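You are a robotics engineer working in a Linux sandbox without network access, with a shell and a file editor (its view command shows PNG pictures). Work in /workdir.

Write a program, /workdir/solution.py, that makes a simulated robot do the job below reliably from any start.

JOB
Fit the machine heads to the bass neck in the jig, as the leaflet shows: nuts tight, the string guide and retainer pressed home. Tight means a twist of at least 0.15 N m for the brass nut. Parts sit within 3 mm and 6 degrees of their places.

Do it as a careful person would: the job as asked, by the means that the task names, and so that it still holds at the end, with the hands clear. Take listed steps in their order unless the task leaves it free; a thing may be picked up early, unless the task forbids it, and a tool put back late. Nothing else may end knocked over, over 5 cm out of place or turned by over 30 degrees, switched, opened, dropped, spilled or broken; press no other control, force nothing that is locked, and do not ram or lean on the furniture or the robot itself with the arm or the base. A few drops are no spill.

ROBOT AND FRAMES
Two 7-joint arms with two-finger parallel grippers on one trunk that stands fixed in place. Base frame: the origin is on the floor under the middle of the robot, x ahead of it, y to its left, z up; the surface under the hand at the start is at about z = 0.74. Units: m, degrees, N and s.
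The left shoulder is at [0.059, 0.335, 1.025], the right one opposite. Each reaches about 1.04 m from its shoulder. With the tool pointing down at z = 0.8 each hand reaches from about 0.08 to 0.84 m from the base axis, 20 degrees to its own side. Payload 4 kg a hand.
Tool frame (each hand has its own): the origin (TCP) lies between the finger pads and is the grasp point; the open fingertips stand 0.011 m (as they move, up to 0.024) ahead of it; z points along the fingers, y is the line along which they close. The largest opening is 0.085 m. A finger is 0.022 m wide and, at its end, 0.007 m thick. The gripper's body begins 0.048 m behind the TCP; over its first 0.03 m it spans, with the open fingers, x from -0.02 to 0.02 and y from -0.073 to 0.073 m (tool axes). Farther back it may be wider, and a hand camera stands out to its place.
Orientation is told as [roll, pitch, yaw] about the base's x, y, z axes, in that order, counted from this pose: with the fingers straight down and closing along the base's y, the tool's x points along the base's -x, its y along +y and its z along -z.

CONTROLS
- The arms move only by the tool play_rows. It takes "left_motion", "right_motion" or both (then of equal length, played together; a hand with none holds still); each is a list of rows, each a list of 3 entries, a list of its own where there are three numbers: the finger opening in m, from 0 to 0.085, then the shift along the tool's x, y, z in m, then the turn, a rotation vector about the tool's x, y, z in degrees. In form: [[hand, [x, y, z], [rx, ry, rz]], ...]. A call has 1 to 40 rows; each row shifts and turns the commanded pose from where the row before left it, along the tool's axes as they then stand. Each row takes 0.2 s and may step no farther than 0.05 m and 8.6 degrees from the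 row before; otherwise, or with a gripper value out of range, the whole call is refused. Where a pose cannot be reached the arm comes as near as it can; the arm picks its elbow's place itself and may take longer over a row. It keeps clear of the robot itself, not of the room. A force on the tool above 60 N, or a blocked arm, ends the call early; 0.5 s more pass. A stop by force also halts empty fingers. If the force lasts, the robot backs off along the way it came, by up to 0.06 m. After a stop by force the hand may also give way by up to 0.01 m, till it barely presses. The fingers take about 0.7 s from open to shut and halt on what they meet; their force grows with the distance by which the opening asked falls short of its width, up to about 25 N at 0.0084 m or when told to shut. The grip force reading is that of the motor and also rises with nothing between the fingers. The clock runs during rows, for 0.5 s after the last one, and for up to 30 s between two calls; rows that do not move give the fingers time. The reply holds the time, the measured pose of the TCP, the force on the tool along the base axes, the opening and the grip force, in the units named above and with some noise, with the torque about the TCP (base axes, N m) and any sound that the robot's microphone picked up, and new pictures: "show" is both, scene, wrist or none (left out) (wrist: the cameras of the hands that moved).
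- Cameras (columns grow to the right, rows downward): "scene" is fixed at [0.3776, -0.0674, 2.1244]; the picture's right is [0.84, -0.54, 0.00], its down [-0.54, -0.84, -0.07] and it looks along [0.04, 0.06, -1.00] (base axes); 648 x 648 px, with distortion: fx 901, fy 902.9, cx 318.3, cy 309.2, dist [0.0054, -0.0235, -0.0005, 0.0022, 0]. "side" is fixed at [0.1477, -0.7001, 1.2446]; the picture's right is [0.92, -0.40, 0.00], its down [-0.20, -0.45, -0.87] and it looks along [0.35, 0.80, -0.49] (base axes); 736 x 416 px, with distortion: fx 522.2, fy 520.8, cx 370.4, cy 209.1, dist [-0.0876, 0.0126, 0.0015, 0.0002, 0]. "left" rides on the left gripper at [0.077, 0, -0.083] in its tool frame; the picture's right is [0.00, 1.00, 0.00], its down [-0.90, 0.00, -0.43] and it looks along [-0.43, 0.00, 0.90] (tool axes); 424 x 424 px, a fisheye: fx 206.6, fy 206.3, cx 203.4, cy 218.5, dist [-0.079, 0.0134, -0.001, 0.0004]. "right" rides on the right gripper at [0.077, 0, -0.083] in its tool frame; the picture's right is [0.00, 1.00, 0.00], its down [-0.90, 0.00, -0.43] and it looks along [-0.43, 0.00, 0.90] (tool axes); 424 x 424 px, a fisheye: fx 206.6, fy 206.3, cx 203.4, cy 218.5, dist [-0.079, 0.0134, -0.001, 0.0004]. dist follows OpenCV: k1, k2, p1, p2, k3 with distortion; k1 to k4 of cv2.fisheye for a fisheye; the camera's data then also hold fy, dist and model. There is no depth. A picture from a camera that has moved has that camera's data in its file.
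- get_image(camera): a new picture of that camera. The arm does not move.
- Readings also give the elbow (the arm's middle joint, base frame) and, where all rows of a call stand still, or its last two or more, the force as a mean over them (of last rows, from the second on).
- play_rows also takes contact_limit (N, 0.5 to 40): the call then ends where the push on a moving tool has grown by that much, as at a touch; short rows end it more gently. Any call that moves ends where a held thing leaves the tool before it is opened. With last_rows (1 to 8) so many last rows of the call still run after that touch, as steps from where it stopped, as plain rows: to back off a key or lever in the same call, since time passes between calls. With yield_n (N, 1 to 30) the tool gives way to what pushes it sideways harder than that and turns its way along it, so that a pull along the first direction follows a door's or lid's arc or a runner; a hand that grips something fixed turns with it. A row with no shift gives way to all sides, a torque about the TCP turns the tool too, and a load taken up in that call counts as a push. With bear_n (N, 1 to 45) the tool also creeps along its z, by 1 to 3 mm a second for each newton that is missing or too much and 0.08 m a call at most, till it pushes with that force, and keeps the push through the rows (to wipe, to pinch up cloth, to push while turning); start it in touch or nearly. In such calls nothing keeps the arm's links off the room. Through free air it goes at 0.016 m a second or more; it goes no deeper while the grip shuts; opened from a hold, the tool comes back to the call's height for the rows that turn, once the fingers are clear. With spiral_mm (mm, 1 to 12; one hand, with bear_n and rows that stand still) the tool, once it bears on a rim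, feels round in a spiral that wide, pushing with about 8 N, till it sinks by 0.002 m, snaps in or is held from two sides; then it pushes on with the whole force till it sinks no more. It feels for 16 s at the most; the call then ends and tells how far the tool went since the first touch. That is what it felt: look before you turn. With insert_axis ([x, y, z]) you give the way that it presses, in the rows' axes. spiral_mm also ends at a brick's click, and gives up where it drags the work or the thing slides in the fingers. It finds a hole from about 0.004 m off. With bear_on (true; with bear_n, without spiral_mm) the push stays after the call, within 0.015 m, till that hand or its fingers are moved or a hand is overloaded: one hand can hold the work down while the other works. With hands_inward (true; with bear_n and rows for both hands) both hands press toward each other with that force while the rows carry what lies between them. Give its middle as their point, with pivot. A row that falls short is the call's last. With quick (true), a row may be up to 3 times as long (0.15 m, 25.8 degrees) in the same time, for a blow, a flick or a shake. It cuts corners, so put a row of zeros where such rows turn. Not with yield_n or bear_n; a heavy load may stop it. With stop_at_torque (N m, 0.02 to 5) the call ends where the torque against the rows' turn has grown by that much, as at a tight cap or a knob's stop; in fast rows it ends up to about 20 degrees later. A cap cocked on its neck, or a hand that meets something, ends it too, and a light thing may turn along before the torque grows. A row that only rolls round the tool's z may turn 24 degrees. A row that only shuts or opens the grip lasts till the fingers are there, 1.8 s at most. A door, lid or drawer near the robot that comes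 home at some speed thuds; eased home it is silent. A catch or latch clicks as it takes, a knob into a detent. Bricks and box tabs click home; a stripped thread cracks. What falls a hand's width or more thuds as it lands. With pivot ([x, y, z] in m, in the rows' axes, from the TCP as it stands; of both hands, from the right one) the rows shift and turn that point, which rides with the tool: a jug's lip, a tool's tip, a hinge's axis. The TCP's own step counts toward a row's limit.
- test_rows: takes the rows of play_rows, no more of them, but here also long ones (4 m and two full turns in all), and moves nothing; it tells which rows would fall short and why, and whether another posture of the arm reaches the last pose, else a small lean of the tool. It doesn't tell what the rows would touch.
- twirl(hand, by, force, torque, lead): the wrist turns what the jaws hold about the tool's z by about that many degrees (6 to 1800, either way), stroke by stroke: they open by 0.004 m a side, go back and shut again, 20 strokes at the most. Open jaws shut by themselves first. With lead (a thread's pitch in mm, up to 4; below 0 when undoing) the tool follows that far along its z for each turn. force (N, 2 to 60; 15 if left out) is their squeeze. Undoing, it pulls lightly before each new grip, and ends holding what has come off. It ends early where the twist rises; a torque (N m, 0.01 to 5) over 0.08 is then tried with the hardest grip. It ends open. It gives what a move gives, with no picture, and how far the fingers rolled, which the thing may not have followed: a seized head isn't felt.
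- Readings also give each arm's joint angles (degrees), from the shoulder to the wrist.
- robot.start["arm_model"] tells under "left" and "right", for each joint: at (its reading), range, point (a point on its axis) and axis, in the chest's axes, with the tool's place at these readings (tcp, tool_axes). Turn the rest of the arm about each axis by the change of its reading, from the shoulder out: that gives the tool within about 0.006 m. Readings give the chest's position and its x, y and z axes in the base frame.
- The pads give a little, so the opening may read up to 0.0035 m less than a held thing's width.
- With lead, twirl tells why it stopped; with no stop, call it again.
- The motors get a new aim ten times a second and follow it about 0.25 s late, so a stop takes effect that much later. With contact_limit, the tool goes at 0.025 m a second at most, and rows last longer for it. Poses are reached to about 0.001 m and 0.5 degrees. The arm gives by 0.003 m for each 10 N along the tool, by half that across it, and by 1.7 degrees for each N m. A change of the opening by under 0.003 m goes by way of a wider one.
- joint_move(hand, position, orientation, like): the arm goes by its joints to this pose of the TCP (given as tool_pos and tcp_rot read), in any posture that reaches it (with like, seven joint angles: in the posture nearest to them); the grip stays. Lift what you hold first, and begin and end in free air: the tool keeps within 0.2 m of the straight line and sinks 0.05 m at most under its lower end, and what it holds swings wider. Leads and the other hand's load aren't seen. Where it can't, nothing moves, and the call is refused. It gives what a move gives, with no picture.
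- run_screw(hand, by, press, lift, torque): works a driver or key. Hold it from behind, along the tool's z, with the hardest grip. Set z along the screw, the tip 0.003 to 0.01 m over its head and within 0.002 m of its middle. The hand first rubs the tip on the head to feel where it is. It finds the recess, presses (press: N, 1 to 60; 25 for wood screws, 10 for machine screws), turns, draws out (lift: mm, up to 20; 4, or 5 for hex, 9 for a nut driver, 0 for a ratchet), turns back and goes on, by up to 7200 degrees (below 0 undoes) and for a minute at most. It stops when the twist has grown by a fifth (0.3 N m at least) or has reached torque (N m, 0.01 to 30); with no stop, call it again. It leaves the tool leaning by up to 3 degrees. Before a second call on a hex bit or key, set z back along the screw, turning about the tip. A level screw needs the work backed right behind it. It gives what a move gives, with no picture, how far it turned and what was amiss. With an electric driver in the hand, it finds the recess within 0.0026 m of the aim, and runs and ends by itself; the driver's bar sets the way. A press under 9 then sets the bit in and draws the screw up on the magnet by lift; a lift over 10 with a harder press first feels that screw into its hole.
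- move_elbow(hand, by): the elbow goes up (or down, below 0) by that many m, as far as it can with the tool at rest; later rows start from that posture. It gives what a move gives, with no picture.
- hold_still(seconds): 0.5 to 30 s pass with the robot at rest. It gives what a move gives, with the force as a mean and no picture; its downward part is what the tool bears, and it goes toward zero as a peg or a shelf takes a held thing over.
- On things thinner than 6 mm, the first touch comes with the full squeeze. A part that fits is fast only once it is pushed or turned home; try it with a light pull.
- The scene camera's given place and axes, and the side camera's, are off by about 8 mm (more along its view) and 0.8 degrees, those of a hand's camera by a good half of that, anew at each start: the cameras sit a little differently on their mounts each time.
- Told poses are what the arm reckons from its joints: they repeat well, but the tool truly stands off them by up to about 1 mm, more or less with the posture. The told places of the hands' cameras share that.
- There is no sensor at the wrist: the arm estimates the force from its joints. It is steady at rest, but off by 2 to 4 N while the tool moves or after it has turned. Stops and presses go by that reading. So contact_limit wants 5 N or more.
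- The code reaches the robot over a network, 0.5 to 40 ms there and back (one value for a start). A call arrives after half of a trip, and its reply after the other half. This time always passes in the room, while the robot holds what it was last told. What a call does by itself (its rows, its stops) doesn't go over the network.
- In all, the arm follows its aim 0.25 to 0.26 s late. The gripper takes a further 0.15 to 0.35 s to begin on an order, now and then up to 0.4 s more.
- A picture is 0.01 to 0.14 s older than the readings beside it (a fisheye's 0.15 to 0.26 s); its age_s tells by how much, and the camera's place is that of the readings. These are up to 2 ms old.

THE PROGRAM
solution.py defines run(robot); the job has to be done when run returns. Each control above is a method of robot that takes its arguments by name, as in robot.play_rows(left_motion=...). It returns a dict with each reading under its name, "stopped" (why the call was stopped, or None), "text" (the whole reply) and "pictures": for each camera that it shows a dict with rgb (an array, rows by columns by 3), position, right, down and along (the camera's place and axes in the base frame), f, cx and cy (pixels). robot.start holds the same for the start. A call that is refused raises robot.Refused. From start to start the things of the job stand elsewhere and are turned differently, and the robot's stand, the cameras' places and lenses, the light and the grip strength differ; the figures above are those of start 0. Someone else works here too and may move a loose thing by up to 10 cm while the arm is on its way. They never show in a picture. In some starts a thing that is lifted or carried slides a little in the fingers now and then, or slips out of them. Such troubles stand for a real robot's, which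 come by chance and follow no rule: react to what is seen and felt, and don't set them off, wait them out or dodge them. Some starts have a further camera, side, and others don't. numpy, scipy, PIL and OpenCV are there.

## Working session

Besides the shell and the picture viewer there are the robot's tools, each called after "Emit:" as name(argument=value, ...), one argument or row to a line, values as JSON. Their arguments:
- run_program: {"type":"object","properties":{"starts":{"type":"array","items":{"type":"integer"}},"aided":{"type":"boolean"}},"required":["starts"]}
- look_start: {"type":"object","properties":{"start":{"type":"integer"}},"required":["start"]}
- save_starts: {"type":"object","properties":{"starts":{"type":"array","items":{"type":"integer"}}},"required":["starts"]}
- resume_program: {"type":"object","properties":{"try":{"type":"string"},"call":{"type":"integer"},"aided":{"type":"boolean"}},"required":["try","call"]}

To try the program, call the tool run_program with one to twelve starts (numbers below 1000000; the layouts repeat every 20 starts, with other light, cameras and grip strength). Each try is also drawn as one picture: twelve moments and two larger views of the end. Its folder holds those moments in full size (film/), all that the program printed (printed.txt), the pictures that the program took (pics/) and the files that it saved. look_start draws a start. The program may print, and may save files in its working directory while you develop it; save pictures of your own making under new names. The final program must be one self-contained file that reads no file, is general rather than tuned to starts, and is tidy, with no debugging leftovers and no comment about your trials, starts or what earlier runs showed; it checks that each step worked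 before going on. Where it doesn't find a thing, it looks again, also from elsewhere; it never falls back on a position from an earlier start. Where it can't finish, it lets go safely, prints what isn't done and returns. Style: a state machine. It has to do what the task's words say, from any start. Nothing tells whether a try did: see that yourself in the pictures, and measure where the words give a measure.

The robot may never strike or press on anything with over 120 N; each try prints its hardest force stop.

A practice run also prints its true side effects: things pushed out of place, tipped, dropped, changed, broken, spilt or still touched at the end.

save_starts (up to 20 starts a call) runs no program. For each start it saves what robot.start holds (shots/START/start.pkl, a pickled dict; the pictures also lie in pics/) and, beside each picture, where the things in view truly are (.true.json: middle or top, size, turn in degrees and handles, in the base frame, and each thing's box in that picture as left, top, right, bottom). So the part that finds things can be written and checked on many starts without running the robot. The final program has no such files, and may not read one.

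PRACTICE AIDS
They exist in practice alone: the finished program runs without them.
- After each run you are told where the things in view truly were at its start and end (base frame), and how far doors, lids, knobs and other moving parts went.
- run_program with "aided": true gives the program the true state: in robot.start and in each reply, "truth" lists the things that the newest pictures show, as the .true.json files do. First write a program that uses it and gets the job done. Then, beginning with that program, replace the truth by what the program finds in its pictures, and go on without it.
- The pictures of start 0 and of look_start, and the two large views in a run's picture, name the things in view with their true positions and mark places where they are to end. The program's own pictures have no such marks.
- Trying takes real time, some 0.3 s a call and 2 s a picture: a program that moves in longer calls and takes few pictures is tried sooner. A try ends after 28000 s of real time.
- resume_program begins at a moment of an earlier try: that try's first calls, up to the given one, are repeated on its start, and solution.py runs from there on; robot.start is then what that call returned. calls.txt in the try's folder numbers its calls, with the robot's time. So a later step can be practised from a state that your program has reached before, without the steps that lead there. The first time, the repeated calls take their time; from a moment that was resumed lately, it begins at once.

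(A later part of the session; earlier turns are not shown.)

```bash
cd /workdir && cat src/10_base.py src/15_shape.py src/20_view.py src/25_kinds.py
```

```text
"""Fit the machine heads to the bass neck in the jig.

The job runs as a state machine (class Assembly, at the end) in the order of the
leaflet: machine heads, neck, washers, nuts, string guide, string retainer.

Lengths are in mm and angles in degrees. The bench frame is the base frame with
z = 0 on the bench top. A hand's frame is its tool frame turned so that z points
up the wrist and x away from the camera. Poses are 4 x 4 matrices.
"""
from dataclasses import dataclass
from enum import Enum, auto
from functools import cached_property, lru_cache
from itertools import product

import cv2
import numpy as np
from scipy import ndimage
from scipy.spatial import cKDTree
from scipy.spatial.transform import Rotation

BENCH_ORIGIN = np.array([0.0, 0.0, 740.0])


class Setback(Exception):
    """A step did not work and has to be begun again."""


# ---------------------------------------------------------------- geometry

def pose(x=0.0, y=0.0, z=0.0, yaw=0.0, pitch=0.0, roll=0.0):
    return frame(Rotation.from_euler("xyz", [roll, pitch, yaw], degrees=True).as_matrix(), (x, y, z))


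def frame(axes, origin):
    matrix = np.eye(4)
    matrix[:3, :3] = axes
    matrix[:3, 3] = origin
    return matrix


def inverse(matrix):
    return frame(matrix[:3, :3].T, -matrix[:3, :3].T @ matrix[:3, 3])


def apply(matrix, points):
    return np.asarray(points, float) @ matrix[:3, :3].T + matrix[:3, 3]


def turn(vector):
    """The rotation matrix of a rotation vector in degrees."""
    return cv2.Rodrigues(np.radians(np.asarray(vector, float)))[0]


def turn_vector(axes):
    return Rotation.from_matrix(axes).as_rotvec(degrees=True)


def nudged(matrix, change):
    """The pose shifted by change[:3] and turned in place by change[3:], in the outer frame."""
    return frame(turn(change[3:]) @ matrix[:3, :3], matrix[:3, 3] + change[:3])


def change_between(start, end):
    return np.r_[end[:3, 3] - start[:3, 3], turn_vector(end[:3, :3] @ start[:3, :3].T)]


def raised(matrix, height):
    return frame(matrix[:3, :3], matrix[:3, 3] + (0, 0, height))


def at_height(matrix, z):
    return raised(matrix, z - matrix[2, 3])


def yaw_of(matrix):
    return np.degrees(np.arctan2(matrix[1, 0] - matrix[0, 1], matrix[0, 0] + matrix[1, 1]))


def tilt_of(matrix):
    return np.degrees(np.arccos(np.clip(matrix[2, 2], -1, 1)))


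def apart(one, other):
    """The level distance between two poses."""
    return np.linalg.norm(one[:2, 3] - other[:2, 3])


def wrap(angle, period=360.0):
    return (angle + period / 2) % period - period / 2


def unit(vectors):
    return vectors / (np.linalg.norm(vectors, axis=-1, keepdims=True) + 1e-12)


# ---------------------------------------------------------------- shapes

class Solid:
    """A convex prism: an anticlockwise outline drawn out from z[0] to z[1], in the frame `place`."""

    def __init__(self, outline, z, place=np.eye(4)):
        self.outline, self.z, self.place = np.asarray(outline, float), z, place
        along = unit(np.roll(self.outline, -1, 0) - self.outline)
        self.rims = apply(place, [np.c_[self.outline, np.full(len(along), level)] for level in z])
        self.sides = np.c_[along[:, 1], -along[:, 0], np.zeros(len(along))] @ place[:3, :3].T
        self.ends = np.outer((-1, 1), place[:3, 2])
        self.normals = np.unique(np.r_[self.sides, self.ends, [(0, 0, 1)]], axis=0)
        self.levels = (self.rims @ self.normals.T).max((0, 1))

    def moved(self, matrix):
        return Solid(self.outline, self.z, matrix @ self.place)

    def upper_corners(self, up):
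        """The corners of the faces that look upward."""
        sides = self.sides @ up > 0.3
        return self.rims[(self.ends @ up > 0.3)[:, None] | sides | np.roll(sides, 1)]

    def edges(self, outward=1):
        """Each edge as its two ends and the normals of its two faces, as long as the faces are wide."""
        sides = outward * self.sides
        lengths = np.linalg.norm(np.roll(self.outline, -1, 0) - self.outline, axis=1)
        for i in range(len(sides)):
            yield self.rims[0, i], self.rims[1, i], sides[i - 1] * lengths[i - 1], sides[i] * lengths[i]
            for rim, end in zip(self.rims, self.ends):
                yield rim[i - 1], rim[i], sides[i - 1] * np.ptp(self.z), end * np.ptp(rim @ sides[i - 1])


def block(x, y, z):
    return Solid([(x[0], y[0]), (x[1], y[0]), (x[1], y[1]), (x[0], y[1])], z)


def rod(diameter, z, x=0.0, y=0.0, sides=20):
    angles = (np.arange(sides) + 0.5) * 2 * np.pi / sides
    radius = diameter / 2 / np.cos(np.pi / sides)
    return Solid(np.c_[x + radius * np.cos(angles), y + radius * np.sin(angles)], z)


class Shape:
    """Solids with holes through them, and points all along their edges."""

    def __init__(self, solids, holes=(), spacing=1.5):
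        self.solids, self.holes = list(solids), list(holes)
        self.normals = np.concatenate([solid.normals for solid in self.solids])
        self.levels = np.concatenate([solid.levels for solid in self.solids])
        self.first_faces = np.cumsum([0] + [len(solid.levels) for solid in self.solids[:-1]])
        samples = []
        for solid in self.solids + self.holes:
            for start, end, *faces in solid.edges(-1 if solid in self.holes else 1):
                count = max(1, round(np.linalg.norm(end - start) / spacing))
                sample = np.tile([start, unit(end - start), *faces], (count, 1, 1))
                sample[:, 0] += np.outer((np.arange(count) + 0.5) / count, end - start)
                samples.append(sample)
        samples = np.concatenate(samples)
        self.points, self.tangents, self.faces = samples[:, 0], samples[:, 1], samples[:, 2:]
        self.sharp = unit(self.faces).prod(1).sum(1) < 0.6
        self.low, self.high = self.points.min(0), self.points.max(0)
        self.middle, self.radius = (self.low + self.high) / 2, np.linalg.norm(self.high - self.low) / 2

    def distance(self, points):
        """How far points lie outside, at the least; below 0 inside."""
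        distance = np.maximum(self.low - points, points - self.high).max(1)
        near = distance < 25
        heights = points[near] @ self.normals.T - self.levels
        distance[near] = np.maximum.reduceat(heights, self.first_faces, 1).min(1)
        return distance

    def entry(self, starts, ends):
        """At what share of its length each line from a start to an end enters the shape; infinite if never."""
        outside = starts @ self.normals.T - self.levels + 0.2
        slope = (ends - starts) @ self.normals.T + 1e-9
        shares = -outside / slope
        enter = np.maximum.reduceat(np.where(slope < 0, shares, 0), self.first_faces, 1)
        leave = np.minimum.reduceat(np.where(slope > 0, shares, np.inf), self.first_faces, 1)
        return np.where(enter < leave, enter, np.inf).min(1)

    def edges_seen_from(self, eye):
        """The edge points in sight: their indices, which of them lie on the outline, and the angle in
        radians that the narrower face beside each takes up."""
        rays = eye - self.points
        facing = (self.faces * rays[:, None]).sum(2) / (rays ** 2).sum(1, keepdims=True)
        least, most = facing.min(1), facing.max(1)
        index = np.flatnonzero((most > 0) & ((least <= 0) | self.sharp))
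        index = index[self.entry(eye[None], self.points[index]) > 1]
        return index, least[index] <= 0, np.where(self.sharp, np.where(least > 0, least, most), 1)[index]


# ---------------------------------------------------------------- the gripper's shape

WIDE_OPEN = 85.0
CAMERA_IN_HAND = np.array([-77.0, 0.0, 83.0])


def tip_depth(opening):
    """How far the fingertips stand below the hand's origin; they swing on links of 57 mm."""
    return np.sqrt(57.15 ** 2 - (opening / 2 - 5.5) ** 2) - 32.95


def finger_solids(opening):
    inner, tip = opening / 2, -tip_depth(opening)
    one = [block((-11, 11), (inner, inner + 7.5), (tip, tip + 18)),
           block((-11, 11), (inner, inner + 14), (tip + 18, tip + 38)),
           block((-19.5, 19.5), (inner + 1, inner + 14), (tip + 38, tip + 60)),
           block((-14, 14), (inner + 14, inner + 32), (tip + 43, 60))]
    return one + [solid.moved(pose(yaw=180)) for solid in one]


PALM = [block((-20, 20), (-66, 66), (48, 90)), block((-38, 38), (-42, 42), (62, 140))]
WRIST = [block((-102, -55), (-18, 18), (72, 125)), block((-100, 47), (-47, 47), (140, 230))]


@lru_cache(maxsize=None)
def gripper_shape(opening):
    return Shape(finger_solids(opening) + PALM + WRIST, spacing=3)


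# ---------------------------------------------------------------- pictures

# Brightness, redness and yellowness: log ratios to the bench's own colour in the same picture.
MATERIALS = {
    "bench": ((-0.7, 0.35), (-0.08, 0.08), (-0.14, 0.14)),
    "wood": ((0.4, 9), (-0.22, 0.16), (0.14, 0.52)),
    "green": ((-0.6, 0.7), (-9, -0.38), (-0.2, 0.2)),
    "brass": ((-1.3, 9), (-0.28, 0.3), (0.52, 9)),
    "steel": ((-0.1, 9), (-0.32, -0.07), (-0.3, 0.21)),
    "mirror": ((-9, 9), (-0.36, 0.14), (-0.4, 0.42)),
    "white": ((0.6, 9), (-0.32, -0.1), (-0.2, 0.2)),
    "black": ((-9, -1.2), (-0.4, 0.3), (-9, 0.2)),
    "gloss": ((-9, 0.35), (-0.38, -0.02), (-9, -0.19)),
}
COLOUR_BLUR = np.array([0.25, 0.07, 0.1], np.float32)
BENCH_COLOUR = ((3.6, 4.8), (0.12, 0.36), (0.9, 1.27))


def told_camera_pose(picture):
    u, _, vt = np.linalg.svd(np.stack([picture["right"], picture["down"], picture["along"]], 1))
    return frame(u @ vt, np.asarray(picture["position"]) * 1000 - BENCH_ORIGIN)


def sample(image, pixels, interpolation=cv2.INTER_LINEAR):
    pixels = np.asarray(pixels, np.float32)
    if not pixels.size:
        return np.zeros(pixels.shape[:-1] + image.shape[2:])
    grid = pixels.reshape(-1, *pixels.shape[-2:])
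    values = cv2.remap(np.asarray(image, np.float32), grid, None, interpolation, borderMode=cv2.BORDER_CONSTANT)
    return values.reshape(pixels.shape[:-1] + image.shape[2:])


def paint(mask, pixels, value):
    """Fill the convex hull of some pixels."""
    corners = np.round(np.clip(pixels.reshape(-1, 2), -2000, 2000) * 16).astype(np.int32)
    return cv2.fillConvexPoly(mask, cv2.convexHull(corners), value, shift=4)


def tones_of(rgb):
    red, green, blue = np.moveaxis(np.log(cv2.GaussianBlur(rgb.astype(np.float32), (0, 0), 0.6) + 4), 2, 0)
    return np.stack([green, red - green, 1.2 * green - blue], -1)


class View:
    """A picture from a hand's fisheye camera, with the hand's pose and opening."""

    def __init__(self, picture, hand, mount, opening):
        self.rgb = np.asarray(picture["rgb"], np.uint8)
        self.hand = hand
        self.camera = hand @ mount
        self.opening = opening
        self.focal = np.array([picture["f"], picture.get("fy", picture["f"])])
        self.centre = np.array([picture["cx"], picture["cy"]])
        self.lens = np.r_[1.0, picture.get("dist", ())][4::-1]
        self.likenesses = {}

    @property
    def eye(self):
        return self.camera[:3, 3]

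    def project(self, points):
        local = (np.asarray(points, float) - self.eye) @ self.camera[:3, :3]
        radius = np.hypot(local[..., 0], local[..., 1]) + 1e-9
        angle = np.arctan2(radius, local[..., 2])
        scale = angle * np.polyval(self.lens, np.minimum(angle, 1.4) ** 2) / radius
        return local[..., :2] * scale[..., None] * self.focal + self.centre

    @cached_property
    def open_area(self):
        """1 where the picture shows the room, 0 on the lens's rim and the gripper."""
        rows, columns = np.indices(self.rgb.shape[:2])
        mask = (np.hypot(columns - self.centre[0], rows - self.centre[1]) < 0.98 * self.focal[0]).astype(np.uint8)
        for solid in finger_solids(self.opening) + PALM:
            paint(mask, self.project(apply(self.hand, solid.rims)), 0)
        return cv2.erode(mask, np.ones((3, 3)))

    def leave_out(self, thing):
        """Take no more notice of the pixels that a thing covers."""
        points = apply(thing.place, thing.kind.shape.points)
        ahead = points[unit(points - self.eye) @ self.camera[:3, 2] > 0.3]
        if len(ahead):
            paint(self.open_area, self.project(ahead), 0)
            self.likenesses.clear()

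    def sees(self, points):
        return sample(self.open_area, self.project(points)) > 0.99

    @cached_property
    def bench_tone(self):
        tones = tones_of(self.rgb)[self.open_area > 0][::7]
        low, high = np.transpose(BENCH_COLOUR)
        brown = tones[((tones > low) & (tones < high)).all(1)]
        return np.median(brown, 0) if len(brown) > 100 else (low + high) / 2

    def _within(self, tones, material):
        low, high = np.float32(np.transpose(MATERIALS[material]) + self.bench_tone)
        return np.clip(0.5 + np.minimum(tones - low, high - tones) / COLOUR_BLUR, 0, 1).prod(2)

    def likeness(self, material):
        """For each pixel, from 0 to 1, how much it looks like the material. Steel mirrors the room,
        so whatever dull colour stands out from its surroundings may be steel too; black may shine grey."""
        if material not in self.likenesses:
            tones = tones_of(self.rgb)
            likeness = self._within(tones, material)
            if material == "steel":
                standing_out = np.linalg.norm((tones - tones_of(cv2.medianBlur(self.rgb, 55))) / COLOUR_BLUR, axis=2)
                dull = self._within(tones, "mirror") - self._within(tones, "bench") - self._within(tones, "wood") / 2
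                likeness = np.maximum(likeness, np.clip(standing_out - 1.2, 0, 0.75) * dull)
            if material == "black":
                likeness = np.maximum(likeness, self._within(tones, "gloss"))
            self.likenesses[material] = np.uint8(255 * likeness * self.open_area)
        return self.likenesses[material] / np.float32(255)


# ---------------------------------------------------------------- the things of the job

@dataclass(eq=False)
class Kind:
    """A sort of thing. It is found by the material of its first `marked` solids, on a grid of `grain` mm.
    It looks the same after a turn of `period` about its z. `rests` are the ways it lies by itself when
    not upright, as pitch and roll, and `leans` further ways it may lie against something. The solids
    listed in `polished` mirror the bench, except on their upper faces."""
    name: str
    shape: Shape
    material: str
    marked: int = 1
    grain: float = 1.0
    period: float = 360.0
    rests: tuple = ()
    leans: tuple = ()
    wobble: float = 0.0
    polished: tuple = ()

    @property
    def small(self):
        return self.shape.radius < 60

    @cached_property
    def marker(self):
        return Shape(self.shape.solids[:self.marked], spacing=3 * self.grain)

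    @cached_property
    def attitudes(self):
        """For each way of lying, upright first, the attitudes all round the vertical."""
        step = min(20.0, np.degrees(4.5 * self.grain / self.marker.radius))
        turns = [(self.period, (0, 0))] + [(360, tilt) for tilt in self.rests + self.leans]
        return [[pose(0, 0, 0, yaw, *tilt)[:3, :3] for yaw in np.arange(0, period - 0.1, period / np.ceil(period / step))]
                for period, tilt in turns]


POSTS = [(32, 24), (-32, 24), (32, -24), (-32, -24)]
RIBS = [pose(x, -21.5, 17) for x in (-42, 12, 66, 120)]
PLATE_TOP = 12.0
GEARBOX_HEIGHT = 16.0
HEADSTOCK_TOP = 15.0
FRETBOARD_TOP = 25.0
PIN_HOLE_X = 70.0
SLOT_X = 98.4


def neck_section(start, end, z):
    widths = np.interp((start, end), (88, 427), (22.2, 27.6))
    return Solid([(start, -widths[0]), (end, -widths[1]), (end, widths[1]), (start, widths[0])], z)


POCKET_WALL = Solid([(14.45, 12), (18.9, 12), (18.2, 17)], (-14.7, 14.7), pose(roll=90))
JIG = Kind("jig", Shape(
    [block((-67, 78), (-55, 55), (0, PLATE_TOP)), block((78, 300), (-20, 20), (0, PLATE_TOP)),
     block((298, 338), (-32, 32), (0, 28))]
    + [POCKET_WALL.moved(pose(x, y, yaw=yaw)) for x, y in POSTS for yaw in (0, 90, 180, 270)], spacing=3),
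    "wood", marked=2, grain=3)
LEAFLET = Kind("leaflet", Shape(
    [block(x, (-210, 210), (-1, 0)).moved(pose(z=1, pitch=-54)) for x in ((0, 40), (0, 327))], spacing=6),
    "white", grain=5)
BOARD = Kind("washer board", Shape(
    [block((-140, 140), (-40, 40), (0, 10))] + [block((-3, 3), (-17, 17), (-7, 0)).moved(rib) for rib in RIBS],
    spacing=3), "green", grain=3, period=180)
CRADLE = Kind("cradle", Shape([block((12, 342), (-30, 30), (0, 22))], spacing=3), "wood")
NECK = Kind("neck", Shape(
    [Solid([(-72.5, -32.6), (-68.5, -39.5), (-62, -42), (57.6, -42), (88.6, -23), (88.6, 23), (57.6, 42),
            (-49.5, 42), (-57.6, 39.8), (-64.6, 33.3), (-67.8, 24.5)], (0, HEADSTOCK_TOP)),
     neck_section(86, 427, (0, 19)), neck_section(90, 95.3, (5, FRETBOARD_TOP)),
     neck_section(101.5, 427, (5, FRETBOARD_TOP))],
    [rod(14.7, (0, HEADSTOCK_TOP), x, y) for x, y in POSTS] + [rod(4.1, (5, HEADSTOCK_TOP), PIN_HOLE_X)]
    + [rod(6.2, (20, FRETBOARD_TOP), x) for x in (172.9, 223.2, 268, 307.9, 359.8, 403.4)], spacing=3),
    "wood", grain=2, wobble=4)
HEAD = Kind("machine head", Shape(
    [block((-13.5, 13.5), (-13.5, 13.5), (0, 14.3)), rod(13.6, (10, 40.8)),
     Solid([(34.2, -4.3), (40.2, -12.7), (53.9, -14.5), (58, -11.8), (57.8, 9.4), (51.9, 14.2), (40.2, 12.7),
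            (34.2, 4.3)], (7.9, 11.8)),
     rod(4, (10, 38), sides=12).moved(pose(z=9.9, pitch=90)), rod(10, (30, 59.2))]),
    "steel", marked=4, grain=1.5, rests=((0, 90), (0, -90), (-90, 0), (138, 0)), wobble=8, polished=(0, 2, 3))
WASHER = Kind("washer", Shape([rod(25, (0, 2))], [rod(14.2, (0, 2))]), "steel", period=1,
              leans=((25, 0), (50, 0), (75, 0)), wobble=8)
NUT = Kind("nut", Shape([rod(21.2, (0, 8), sides=6)], [rod(13.9, (0, 8))], spacing=1), "brass", period=60,
           rests=((90, 0),), leans=((30, 0), (0, 30), (55, 0), (0, 55)), wobble=10)
GUIDE = Kind("string guide", Shape([block((-2.8, 2.8), (-22.2, 22.2), (0, 10.3))], spacing=1), "white", period=180,
             rests=((90, 0),), wobble=6)
NOTCHES = np.array(list(product((-1.5, 0, 1.5), (-16.5, -5.5, 5.5, 16.5), (9.6,))))
RETAINER = Kind("string retainer", Shape([rod(16.6, (12, 19)), rod(9, (8.3, 14)), rod(4, (0, 10), sides=12)]),
                "black", marked=2, period=1, rests=((59, 0), (90, 0), (180, 0)), wobble=8)


@dataclass(eq=False)
class Thing:
    kind: Kind
    place: np.ndarray

    @property
    def middle(self):
        return apply(self.place, self.kind.marker.middle)

    def distance(self, points):
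        return self.kind.shape.distance(apply(inverse(self.place), points))

    def gap_to(self, other):
        """How far apart two things look from above."""
        pairs = [[apply(thing.place, thing.kind.shape.points)[:, :2], thing] for thing in (self, other)]
        if any(thing.tops(spots).any() for (spots, _), (_, thing) in zip(pairs, pairs[::-1])):
            return 0.0
        return cKDTree(pairs[0][0]).query(pairs[1][0])[0].min()

    def hides(self, eye, points):
        own = inverse(self.place)
        return self.kind.shape.entry(apply(own, [eye]), apply(own, points)) < 1

    def tops(self, spots):
        """Its height over spots on the bench; 0 beside it."""
        ends = [apply(inverse(self.place), np.c_[spots, np.full(len(spots), z)]) for z in (300, 0)]
        return np.maximum(300.2 - 300 * self.kind.shape.entry(*ends), 0)
```

```bash
cd /workdir && cat src/30_fit.py src/35_find.py src/40_bench.py
```

```text
# ---------------------------------------------------------------- fitting shapes to the edges in pictures

@dataclass
class Edges:
    """Edge points of a shape, each with the pixel at which a picture shows it."""
    points: np.ndarray
    pixels: np.ndarray
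    across: np.ndarray
    weights: np.ndarray
    sureness: np.ndarray

    def misses(self, view, place):
        return ((view.project(apply(place, self.points)) - self.pixels) * self.across).sum(1)


def mirrors_bench(shape, place, eye):
    """For each edge point of a polished shape, whether the faces beside it show nothing but the bench."""
    rays = (apply(place, shape.points) - eye)[:, None]
    normals = unit(shape.faces) @ place[:3, :3].T
    facing = (rays * normals).sum(2)
    return ((facing > 0) | (rays[..., 2] < 2 * facing * normals[..., 2])).all(1)


def find_edges(view, shape, place, reach, others=(), kind=None):
    """Look up to `reach` pixels across each edge in sight for a step in colour; with a kind, for a step
    that suits its material."""
    index, on_outline, beside = shape.edges_seen_from(apply(inverse(place), view.eye))
    points = apply(place, shape.points[index])
    keep = view.sees(points)
    for other in others:
        keep &= ~other.hides(view.eye, points)
    index, on_outline, beside, points = index[keep], on_outline[keep], beside[keep], points[keep]
    pixels = view.project(points)
    along = view.project(apply(place, shape.points[index] + 0.1 * shape.tangents[index])) - pixels
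    outward = view.project(apply(place, shape.points[index] + 0.1 * shape.faces[index].sum(1))) - pixels
    across = unit(along[:, ::-1] * (1, -1))
    across *= np.where((across * outward).sum(1, keepdims=True) < 0, -1, 1)

    steps = np.arange(-reach - 1.5, reach + 1.6, 0.25)
    line = pixels[:, None] + steps[:, None] * across[:, None]
    slope = ndimage.gaussian_filter1d(sample(view.rgb, line, cv2.INTER_CUBIC), 2.0, axis=1, order=1, mode="nearest")
    strength = 4 * np.linalg.norm(slope, axis=2)
    before, here, after = strength[:, :-2], strength[:, 1:-1], strength[:, 2:]
    merit = here / (here + 25) * (here >= before) * (here >= after) * (sample(view.open_area, line)[:, 1:-1] > 0.99)
    sureness = np.interp(beside * view.focal[0], (0.2, 0.8, 2.2, 3.5), (0.5, 0.1, 0.1, 1))
    if kind:
        likeness = sample(view.likeness(kind.material), line)
        fall = -ndimage.gaussian_filter1d(likeness, 3.0, axis=1, order=1, mode="nearest")
        merit *= np.where(on_outline[:, None], np.clip(0.3 + 12 * fall[:, 1:-1], 0.1, 1.2), 0.7)
    if kind and kind.polished:
        sureness[mirrors_bench(shape, place, view.eye)[index]] *= 0.2
    best = np.arange(len(index)), (merit * np.maximum(1 - (steps[1:-1] / (reach + 0.5)) ** 2, 0)).argmax(1)
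    shift = steps[1:-1][best[1]] + 0.125 * ((before - after) / np.minimum(before - 2 * here + after, -1e-3))[best]
    weights = merit[best] * (np.abs(shift) <= reach) * np.minimum(np.linalg.norm(along, axis=1) * 10, 1)
    return Edges(shape.points[index], pixels + np.clip(shift, -reach, reach)[:, None] * across, across,
                 weights * sureness, sureness)


def fit_edges(shape, views, places, spread, reaches, others=(), kind=None):
    """Find the change that lays a shape on its edges. `places` turns a change into the shape's pose for
    each view; `spread` is how large a change is expected. Gives the change and how well the edges match."""
    spread = np.asarray(spread, float)
    change = np.zeros(len(spread))
    for reach in reaches:
        found = [find_edges(view, shape, place, reach, others, kind)
                 for view, place in zip(views, places(change * spread))]
        weights = np.concatenate([edges.weights for edges in found] + [[]])
        if len(weights) < 6:
            return change * spread, 0.0
        trials = [np.concatenate([edges.misses(*pair) for edges, *pair in zip(found, views, places(trial * spread))])
                  for trial in change + 0.02 * np.eye(len(spread) + 1, len(spread), -1)]
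        slopes = np.transpose(trials[1:] - trials[0]) / 0.02
        at_zero = trials[0] - slopes @ change
        for tolerance in (1.0, 0.5, 0.3, 0.2, 0.2):
            trust = weights / (1 + ((at_zero + slopes @ change) / (tolerance * reach)) ** 2)
            change = -np.linalg.solve((slopes.T * trust) @ slopes + np.eye(len(spread)), (slopes.T * trust) @ at_zero)
    sureness = np.concatenate([edges.sureness for edges in found])
    matched = np.minimum(weights / 0.2, sureness) * np.exp(-((at_zero + slopes @ change) / 0.8) ** 2)
    return change * spread, float(matched.sum() / sureness.sum())


# ---------------------------------------------------------------- finding things

@dataclass
class Sighting:
    place: np.ndarray
    contrast: float = 0.0
    match: float = 0.0
    belief: float = 1.0

    @property
    def score(self):
        return self.contrast * self.match * self.belief


def level_grid(centre, radius, grain):
    """A level square of points about a centre; x grows with the column, y with the row."""
    ticks = np.arange(-round(radius / grain), round(radius / grain) + 1) * grain
    return np.stack(np.meshgrid(ticks, ticks, [0.0]), -1)[:, :, 0] + centre


def cast(eye, points, z):
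    """Where the lines from the eye through the points meet the level z."""
    return eye[:2] + (points[..., :2] - eye[:2]) * (z - eye[2]) / np.minimum(points[..., 2:] - eye[2], -10)


def stencil(kind, place, eye, level, radius):
    """Weights over a level grid that take the mean around a thing from the mean inside it."""
    cells = round(radius / kind.grain)
    middle = cast(eye, apply(place, kind.marker.middle), level)

    def outline(points):
        pixels = (cast(eye, apply(place, points), level) - middle) / kind.grain + cells
        return paint(np.zeros((2 * cells + 1,) * 2, np.float32), pixels, 1)

    inside = np.max([outline(solid.rims) for solid in (kind.shape if kind.small else kind.marker).solids], 0)
    for hole in kind.shape.holes:
        inside *= 1 - outline(hole.rims[0]) * outline(hole.rims[1])
    around = cv2.dilate(inside, cv2.getStructuringElement(cv2.MORPH_ELLIPSE, (9, 9))) - inside
    if kind.polished:
        inside = np.max([outline(solid.upper_corners(place[2, :3]) if number in kind.polished else solid.rims)
                         for number, solid in enumerate(kind.marker.solids)], 0)
    return inside / max(inside.sum(), 1) - around / max(around.sum(), 1)


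def stencil_radius(kind, view, centre):
    return 4 * kind.grain + kind.marker.radius / max(0.6, unit(view.eye - centre)[2])


def match_silhouettes(kind, views, centre, radius, floors):
    """The likeliest poses within a radius of the centre, resting at one of the floor heights."""
    spots = level_grid((*centre[:2], 0), radius, kind.grain)
    spots = np.stack([spots + (0, 0, floor) for floor in floors])
    sizes = [stencil_radius(kind, view, centre) for view in views]
    patches = [sample(view.likeness(kind.material), view.project(level_grid(centre, radius + size + 25, kind.grain)))
               for view, size in zip(views, sizes)]
    seen = np.maximum(sum(view.sees(spots) for view in views), min(1.5, len(views)))

    def best_with(attitude):
        resting = frame(attitude, -attitude @ kind.marker.middle)
        resting = raised(resting, -apply(resting, kind.shape.points)[:, 2].min())
        middles = spots + apply(resting, kind.marker.middle)
        place = pose(*centre[:2], min(floors, key=lambda floor: abs(floor + 5 - centre[2]))) @ resting
        total = 0
        for view, size, patch in zip(views, sizes, patches):
            contrast = cv2.matchTemplate(patch, stencil(kind, place, view.eye, centre[2], size), cv2.TM_CCORR)
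            cells = (cast(view.eye, middles, centre[2]) - centre[:2]) / kind.grain + len(contrast) // 2
            total += sample(contrast, cells) / seen
        best = np.unravel_index(total.argmax(), total.shape)
        return Sighting(pose(*spots[best]) @ resting, total[best])

    guesses = []
    for attitudes in kind.attitudes:
        first, *rest = sorted(map(best_with, attitudes), key=lambda guess: -guess.contrast)
        guesses += [first] + [guess for guess in rest if np.linalg.norm(change_between(first.place, guess.place)) > 60][:1]
    least = max(guess.contrast for guess in guesses) - 0.15
    return [guess.place @ pose(yaw=yaw) for guess in guesses if guess.contrast >= least
            for yaw in ((0,) if kind.small else (0, -2, 2, -4, 4))]


def contrast_of(kind, place, views):
    """How much more of its material the pictures show inside a thing's outline than around it."""
    centre = apply(place, kind.marker.middle)
    contrasts = []
    for view in views:
        if view.sees([centre])[0]:
            size = stencil_radius(kind, view, centre)
            patch = sample(view.likeness(kind.material), view.project(level_grid(centre, size, kind.grain)))
            contrasts.append((patch * stencil(kind, place, view.eye, centre[2], size)).sum())
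    return float(np.mean(contrasts or 0))


def refine(kind, place, views, spread, reach=3.0, others=(), about=None):
    """Fit a pose to the edges. `spread` is the doubt about it along and about the axes of the frame
    `about`; by default those are the bench's axes through the thing's middle."""
    if about is None:
        about = pose(*apply(place, kind.marker.middle))

    def changed(change):
        return about @ nudged(np.eye(4), change) @ inverse(about) @ place

    reaches = np.geomspace(reach, 1.5, 2 + round(np.log2(reach)))
    change, match = fit_edges(kind.shape, views, lambda c: [changed(c)] * len(views), np.maximum(spread, 1e-3),
                              reaches, others, kind if kind.small else None)
    return Sighting(changed(change), contrast_of(kind, changed(change), views), match)


def fit_mount(views, jig_place, mount):
    """Fit the jig's place and the camera's mount on the hand together. Gives both and how well the edges match."""
    def changed(change):
        return nudged(jig_place, np.r_[change[:2], 0, 0, 0, change[2]]), nudged(mount, change[3:])

    def places(further):
        place, new_mount = changed(total + further)
        return [view.camera @ inverse(view.hand @ new_mount) @ place for view in views]

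    total = np.zeros(9)
    for shape, reaches in ((JIG.marker, (20, 14, 10, 6, 4, 3, 2)), (JIG.shape, (4, 3, 2, 1.5))):
        change, match = fit_edges(shape, views, places, (15, 15, 3, 4, 4, 7, 0.5, 0.5, 0.5), reaches)
        total += change
    return *changed(total), match


def gap_below(kind, place, others):
    """How far a thing would float over what is under it; below 0 if it would be sunk into something."""
    points = apply(place, kind.shape.points)
    return min([points[:, 2].min()] + [other.distance(points).min() for other in others if other.kind is not HEAD])


def leans_on(kind, place, others):
    """Whether a thing comes near something with more than its foot."""
    points = apply(place, kind.shape.points)
    near = np.minimum((points[:, 2] - points[:, 2].min() - 3) / 1.5, 4)
    return any(((other.distance(points) < near) & (near > 0)).any() for other in others)


def laid_flat(kind, place, floors):
    """The nearest pose in which the thing rests by itself on one of the floors, with the angle and the
    height that it takes to get there."""
    ups = [place[:3, :3] @ pose(0, 0, 0, 0, *tilt)[2, :3] for tilt in ((0, 0),) + kind.rests]
    up = max(ups, key=lambda way: way[2])
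    angle = np.degrees(np.arccos(min(up[2], 1)))
    attitude = turn(angle * unit(np.cross(up, (0, 0, 1)))) @ place[:3, :3]
    flat = frame(attitude, apply(place, kind.marker.middle) - attitude @ kind.marker.middle)
    gap = min(np.subtract(floors, apply(flat, kind.shape.points)[:, 2].min()), key=abs)
    return raised(flat, gap), angle, gap


def best_fit(kind, views, guesses, floors, others=()):
    """The best sighting that any of the guessed poses leads to. Poses that lean on nothing, float or
    sink into something are believed less."""
    sightings = []
    shift, spin = 2 * kind.grain, np.degrees(3 * kind.grain / kind.marker.radius)
    for guess in guesses:
        spread = (shift, shift, shift * bool(kind.wobble), kind.wobble, kind.wobble, spin)
        sighting = refine(kind, guess, views, spread, 2 + 2 * kind.grain, others)
        sightings.append(sighting)
        flat, angle, gap = laid_flat(kind, sighting.place, floors)
        if angle < 20 and abs(gap) < 7:
            sighting.belief = 0.85
            sightings.append(refine(kind, flat, views, (shift, shift, 0.1, 0, 0, spin), 1 + 2 * kind.grain, others))
        elif not leans_on(kind, sighting.place, others):
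            sighting.belief = np.interp(angle, (35, 65), (0.7, 0.35))
    for sighting in sightings if kind.small else ():
        sighting.belief *= np.interp(abs(gap_below(kind, sighting.place, others)), (1.5, 4), (1, 0.7))
    return max(sightings, key=lambda sighting: sighting.score)


def notches_shown(place, views):
    """Of the two poses of the guide that have the same outline, the one with its notches where the
    pictures show dark gaps; in doubt the upright one."""
    def darkness(guess):
        gaps, *teeth = [sum(sample(view.rgb, view.project(apply(guess, NOTCHES + (0, shift, 0)))).sum() for view in views)
                        for shift in (0, -3, 3)]
        return 0.04 * guess[2, 2] - gaps / (np.mean(teeth) + 1)

    return max(place, place @ pose(z=GUIDE.shape.high[2], pitch=180), key=darkness)


def plan_view(views, material, grid):
    """How much each point of a grid looks like a material, going mostly by the nearest pictures."""
    total = weight = 1e-9
    for view in views:
        pixels = view.project(grid)
        nearness = (200 / np.linalg.norm((grid - view.eye) * (1.5, 1.5, 1), axis=-1)) ** 6
        total = total + nearness * sample(view.likeness(material), pixels)
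        weight = weight + nearness * sample(view.open_area, pixels)
    return np.float32(total / (weight + 1e-4))


# ---------------------------------------------------------------- what lies where

PLAN_GRAIN = 3.0
PLAN = level_grid((540, -30, 0), 600, PLAN_GRAIN)[:, 70:-70]
LEAST_SCORE = 0.14
GOOD_MATCH = 0.65
SIGHT_RANGE = 330.0
NECK_FLOORS = (22, 0, 28, 50)


class Bench:
    """The things found so far, and a plan of where the bench top shows. `foreign` keeps, for each kind,
    a plan of what looks like its material but is none of its parts."""

    def __init__(self):
        self.things = []
        self.bare = np.zeros(PLAN.shape[:2], bool)
        self.top = np.ones(PLAN.shape[:2], np.uint8)
        self.clutter = np.zeros(PLAN.shape[:2], np.uint8)
        self.foreign = {}

    def all(self, kind):
        return [thing for thing in self.things if thing.kind is kind]

    def one(self, kind):
        return next(iter(self.all(kind)), None)

    def near(self, point, radius, without=None):
        return [thing for thing in self.things if thing is not without and thing.distance(np.array([point]))[0] < radius]

    def behind_neck(self, eye, point):
        """Whether the neck stands between an eye and a place beside it."""
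        around = level_grid(point, 6, 6).reshape(-1, 3)
        return any(neck.distance(around).min() > 0 and neck.hides(eye, around).any() for neck in self.all(NECK))

    def nearest_views(self, views, point, count):
        seeing = [view for view in views
                  if np.linalg.norm(view.eye - point) < SIGHT_RANGE and view.sees(level_grid(point, 12, 12)).all()]
        clear = [view for view in seeing if not self.behind_neck(view.eye, point)]
        return sorted(clear or seeing, key=lambda view: np.linalg.norm((view.eye - point) * (1.5, 1.5, 1)))[:count]

    def tops(self, spots, things):
        return np.max([thing.tops(spots) for thing in things] + [np.zeros(len(spots))], 0)

    def floors(self, centre, radius, without=None):
        """The heights at which a part can rest near a place."""
        spots = level_grid(centre, radius, radius / 8)[..., :2].reshape(-1, 2)
        large = [thing for thing in self.near(centre, radius + 60, without) if not thing.kind.small]
        tops = np.sort(self.tops(spots, large))
        levels = np.split(tops, np.flatnonzero(np.diff(tops) > 0.7) + 1)
        return sorted({0.0, *(float(np.median(level)) for level in levels if len(level) > 4 and level[0] < 60)})

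    def chart(self, views):
        """Note where the bench top shows, and how high unknown things on it are taken to be."""
        self.bare |= cv2.blur(plan_view(views, "bench", PLAN), (2, 2)) > 0.55
        patches = cv2.morphologyEx(np.uint8(self.bare), cv2.MORPH_OPEN, np.ones((7, 7)))
        labels = cv2.connectedComponents(cv2.dilate(patches, np.ones((5, 5))) | np.uint8(self.bare))[1] * patches
        main = np.argwhere(labels == np.bincount(labels.ravel(), minlength=2)[1:].argmax() + 1)
        if len(main):
            self.top = paint(np.zeros_like(patches), cv2.boxPoints(cv2.minAreaRect(np.float32(main[:, ::-1]))), 1)
        known = cv2.dilate(self._covered(self.things), np.ones((13, 13)))
        unknown = cv2.erode(self.top, np.ones((7, 7))) & ~self.bare & (1 - known)
        self.clutter = np.maximum(15 * cv2.morphologyEx(unknown, cv2.MORPH_OPEN, np.ones((2, 2))),
                                  70 * cv2.morphologyEx(unknown, cv2.MORPH_OPEN, np.ones((20, 20))))

    def note_foreign(self, kind, views):
        """To be called when all parts of a kind are accounted for."""
        parts = cv2.dilate(self._covered(thing for thing in self.things if thing.kind.wobble), np.ones((5, 5)))
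        self.foreign[kind] = cv2.dilate(plan_view(views, kind.material, PLAN + (0, 0, 5)) * (1 - parts), np.ones((3, 3)))

    def free_spot(self, part, reserved):
        """A spot on the bare bench with room around it, not far from the part and within reach of both arms."""
        others = [thing for thing in self.things if thing is not part]
        free = self.top & (self.clutter == 0) & (1 - self._covered(others + reserved))
        room = PLAN_GRAIN * cv2.distanceTransform(np.uint8(free), cv2.DIST_L2, 5) - part.kind.shape.radius
        way, outlying = (np.linalg.norm(PLAN[..., :2] - point, axis=2) for point in (part.middle[:2], (500, 0)))
        merit = np.minimum(room, 45 + tilt_of(part.place) / 4) - 0.03 * way - 0.15 * np.maximum(outlying - 200, 0)
        return PLAN.reshape(-1, 3)[merit.argmax(), :2]

    def _covered(self, things):
        covered = np.zeros_like(self.top)
        for thing in things:
            for solid in thing.kind.shape.solids:
                paint(covered, self._cells(apply(thing.place, solid.rims)), 1)
        return covered

    @staticmethod
    def _cells(points):
        return (np.asarray(points)[..., :2] - PLAN[0, 0, :2]) / PLAN_GRAIN

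    def read(self, plan, points):
        return sample(plan, self._cells(points), cv2.INTER_NEAREST)

    def find_large(self, kind, views):
        """Search the whole bench for a large thing; the neck may lie at several heights."""
        sightings = []
        for floor in NECK_FLOORS if kind is NECK else (0,):
            if all(sighting.match < GOOD_MATCH for sighting in sightings):
                sightings.append(self._find_resting_at(kind, views, floor))
        return max(sightings, key=lambda sighting: sighting.score)

    def _find_resting_at(self, kind, views, floor):
        centre = np.array([500.0, -50.0, floor + kind.marker.middle[2]])
        grid = level_grid(centre, 330 + kind.marker.radius, kind.grain)
        plan = plan_view(views, kind.material, grid)
        for jig in self.all(JIG) if floor < PLATE_TOP + GEARBOX_HEIGHT else ():
            plan *= jig.tops(grid[..., :2].reshape(-1, 2)).reshape(plan.shape) == 0
        guesses = []
        for attitude in kind.attitudes[0]:
            place = frame(attitude, centre - attitude @ kind.marker.middle)
            weights = stencil(kind, place, centre + (0, 0, 1e4), centre[2], kind.marker.radius + 4 * kind.grain)
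            _, contrast, _, (column, row) = cv2.minMaxLoc(cv2.filter2D(plan, -1, weights))
            guesses.append((contrast, row, column))
        centre = grid[max(guesses)[1:]]
        views = sorted(views, key=lambda view: np.linalg.norm(view.eye - centre))[:4]
        guesses = match_silhouettes(kind, views, centre, 15, [floor])
        half_turn = pose(*2 * kind.marker.middle[:2], yaw=180)
        return best_fit(kind, views, guesses + [guess @ half_turn for guess in guesses], [floor])

    def locate(self, kind, views, centre, radius, known=None):
        """The best sighting of a part within a radius of the centre, where it may be known already."""
        views = self.nearest_views(views, centre, 4)
        if not views:
            return Sighting(pose(*centre))
        floors = self.floors(centre, 20, known)
        guesses = match_silhouettes(kind, views, centre, radius, floors) + ([known.place] if known else [])
        sighting = best_fit(kind, views, guesses, floors, self.near(centre, 60, known))
        if kind is GUIDE:
            sighting.place = notches_shown(sighting.place, views)
        if kind in self.foreign:
            foreign = self.read(self.foreign[kind], apply(sighting.place, kind.marker.points)).mean()
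            sighting.belief *= np.interp(foreign, (0.15, 0.5), (1, 0.55))
        return sighting

    def find_small(self, kind, views, wanted):
        """Search the pictures for parts of a kind that are not known yet; gives the best sightings first."""
        grid = PLAN + (0, 0, 10)
        grid[..., 2] = np.maximum(10, self.tops(PLAN[..., :2].reshape(-1, 2), self.all(NECK)).reshape(PLAN.shape[:2]))
        plan = plan_view(views, kind.material, grid)
        size = kind.marker.radius / PLAN_GRAIN
        blobs = cv2.GaussianBlur(plan, (0, 0), 0.4 * size) - cv2.GaussianBlur(plan, (0, 0), 1.2 * size)
        blobs *= (blobs == ndimage.maximum_filter(blobs, int(size) + 2)) & (self.top > 0) & (self.clutter < 50)
        found, faintest = [], 0.03
        for cell in np.argsort(-blobs, axis=None)[:60]:
            centre = grid.reshape(-1, 3)[cell]
            if blobs.flat[cell] < faintest:
                break
            if not self._accounted_for(centre, kind, found):
                sighting = self.locate(kind, views, centre, 0.65 * kind.marker.radius + 3)
                if sighting.score > LEAST_SCORE and not self._is_double(sighting, kind, found):
                    found.append(sighting)
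            if sum(sighting.score > 2 * LEAST_SCORE for sighting in found) >= wanted:
                faintest = max(faintest, 0.85 * blobs.flat[cell])
        return sorted(found, key=lambda sighting: -sighting.score)[:wanted]

    def _look_alikes(self, kind, found):
        alike = {"steel", "white"} if kind.material in ("steel", "white") else {kind.material}
        return ([thing for thing in self.things if thing.kind.material in alike and thing.kind.small]
                + [Thing(kind, sighting.place) for sighting in found])

    def _accounted_for(self, point, kind, found):
        """Whether a blob belongs to the leaflet or to a part that is known already."""
        around = level_grid(point, 15, 15)[..., :2].reshape(-1, 2)
        return self.tops([point[:2]], self._look_alikes(kind, found)).any() or self.tops(around, self.all(LEAFLET)).any()

    def _is_double(self, sighting, kind, found):
        """Whether a sighting takes up the room of a part that is known already."""
        points = apply(sighting.place, kind.shape.points)
        return any(np.mean(part.distance(points) < 2.5) > 0.3 for part in self._look_alikes(kind, found))
```

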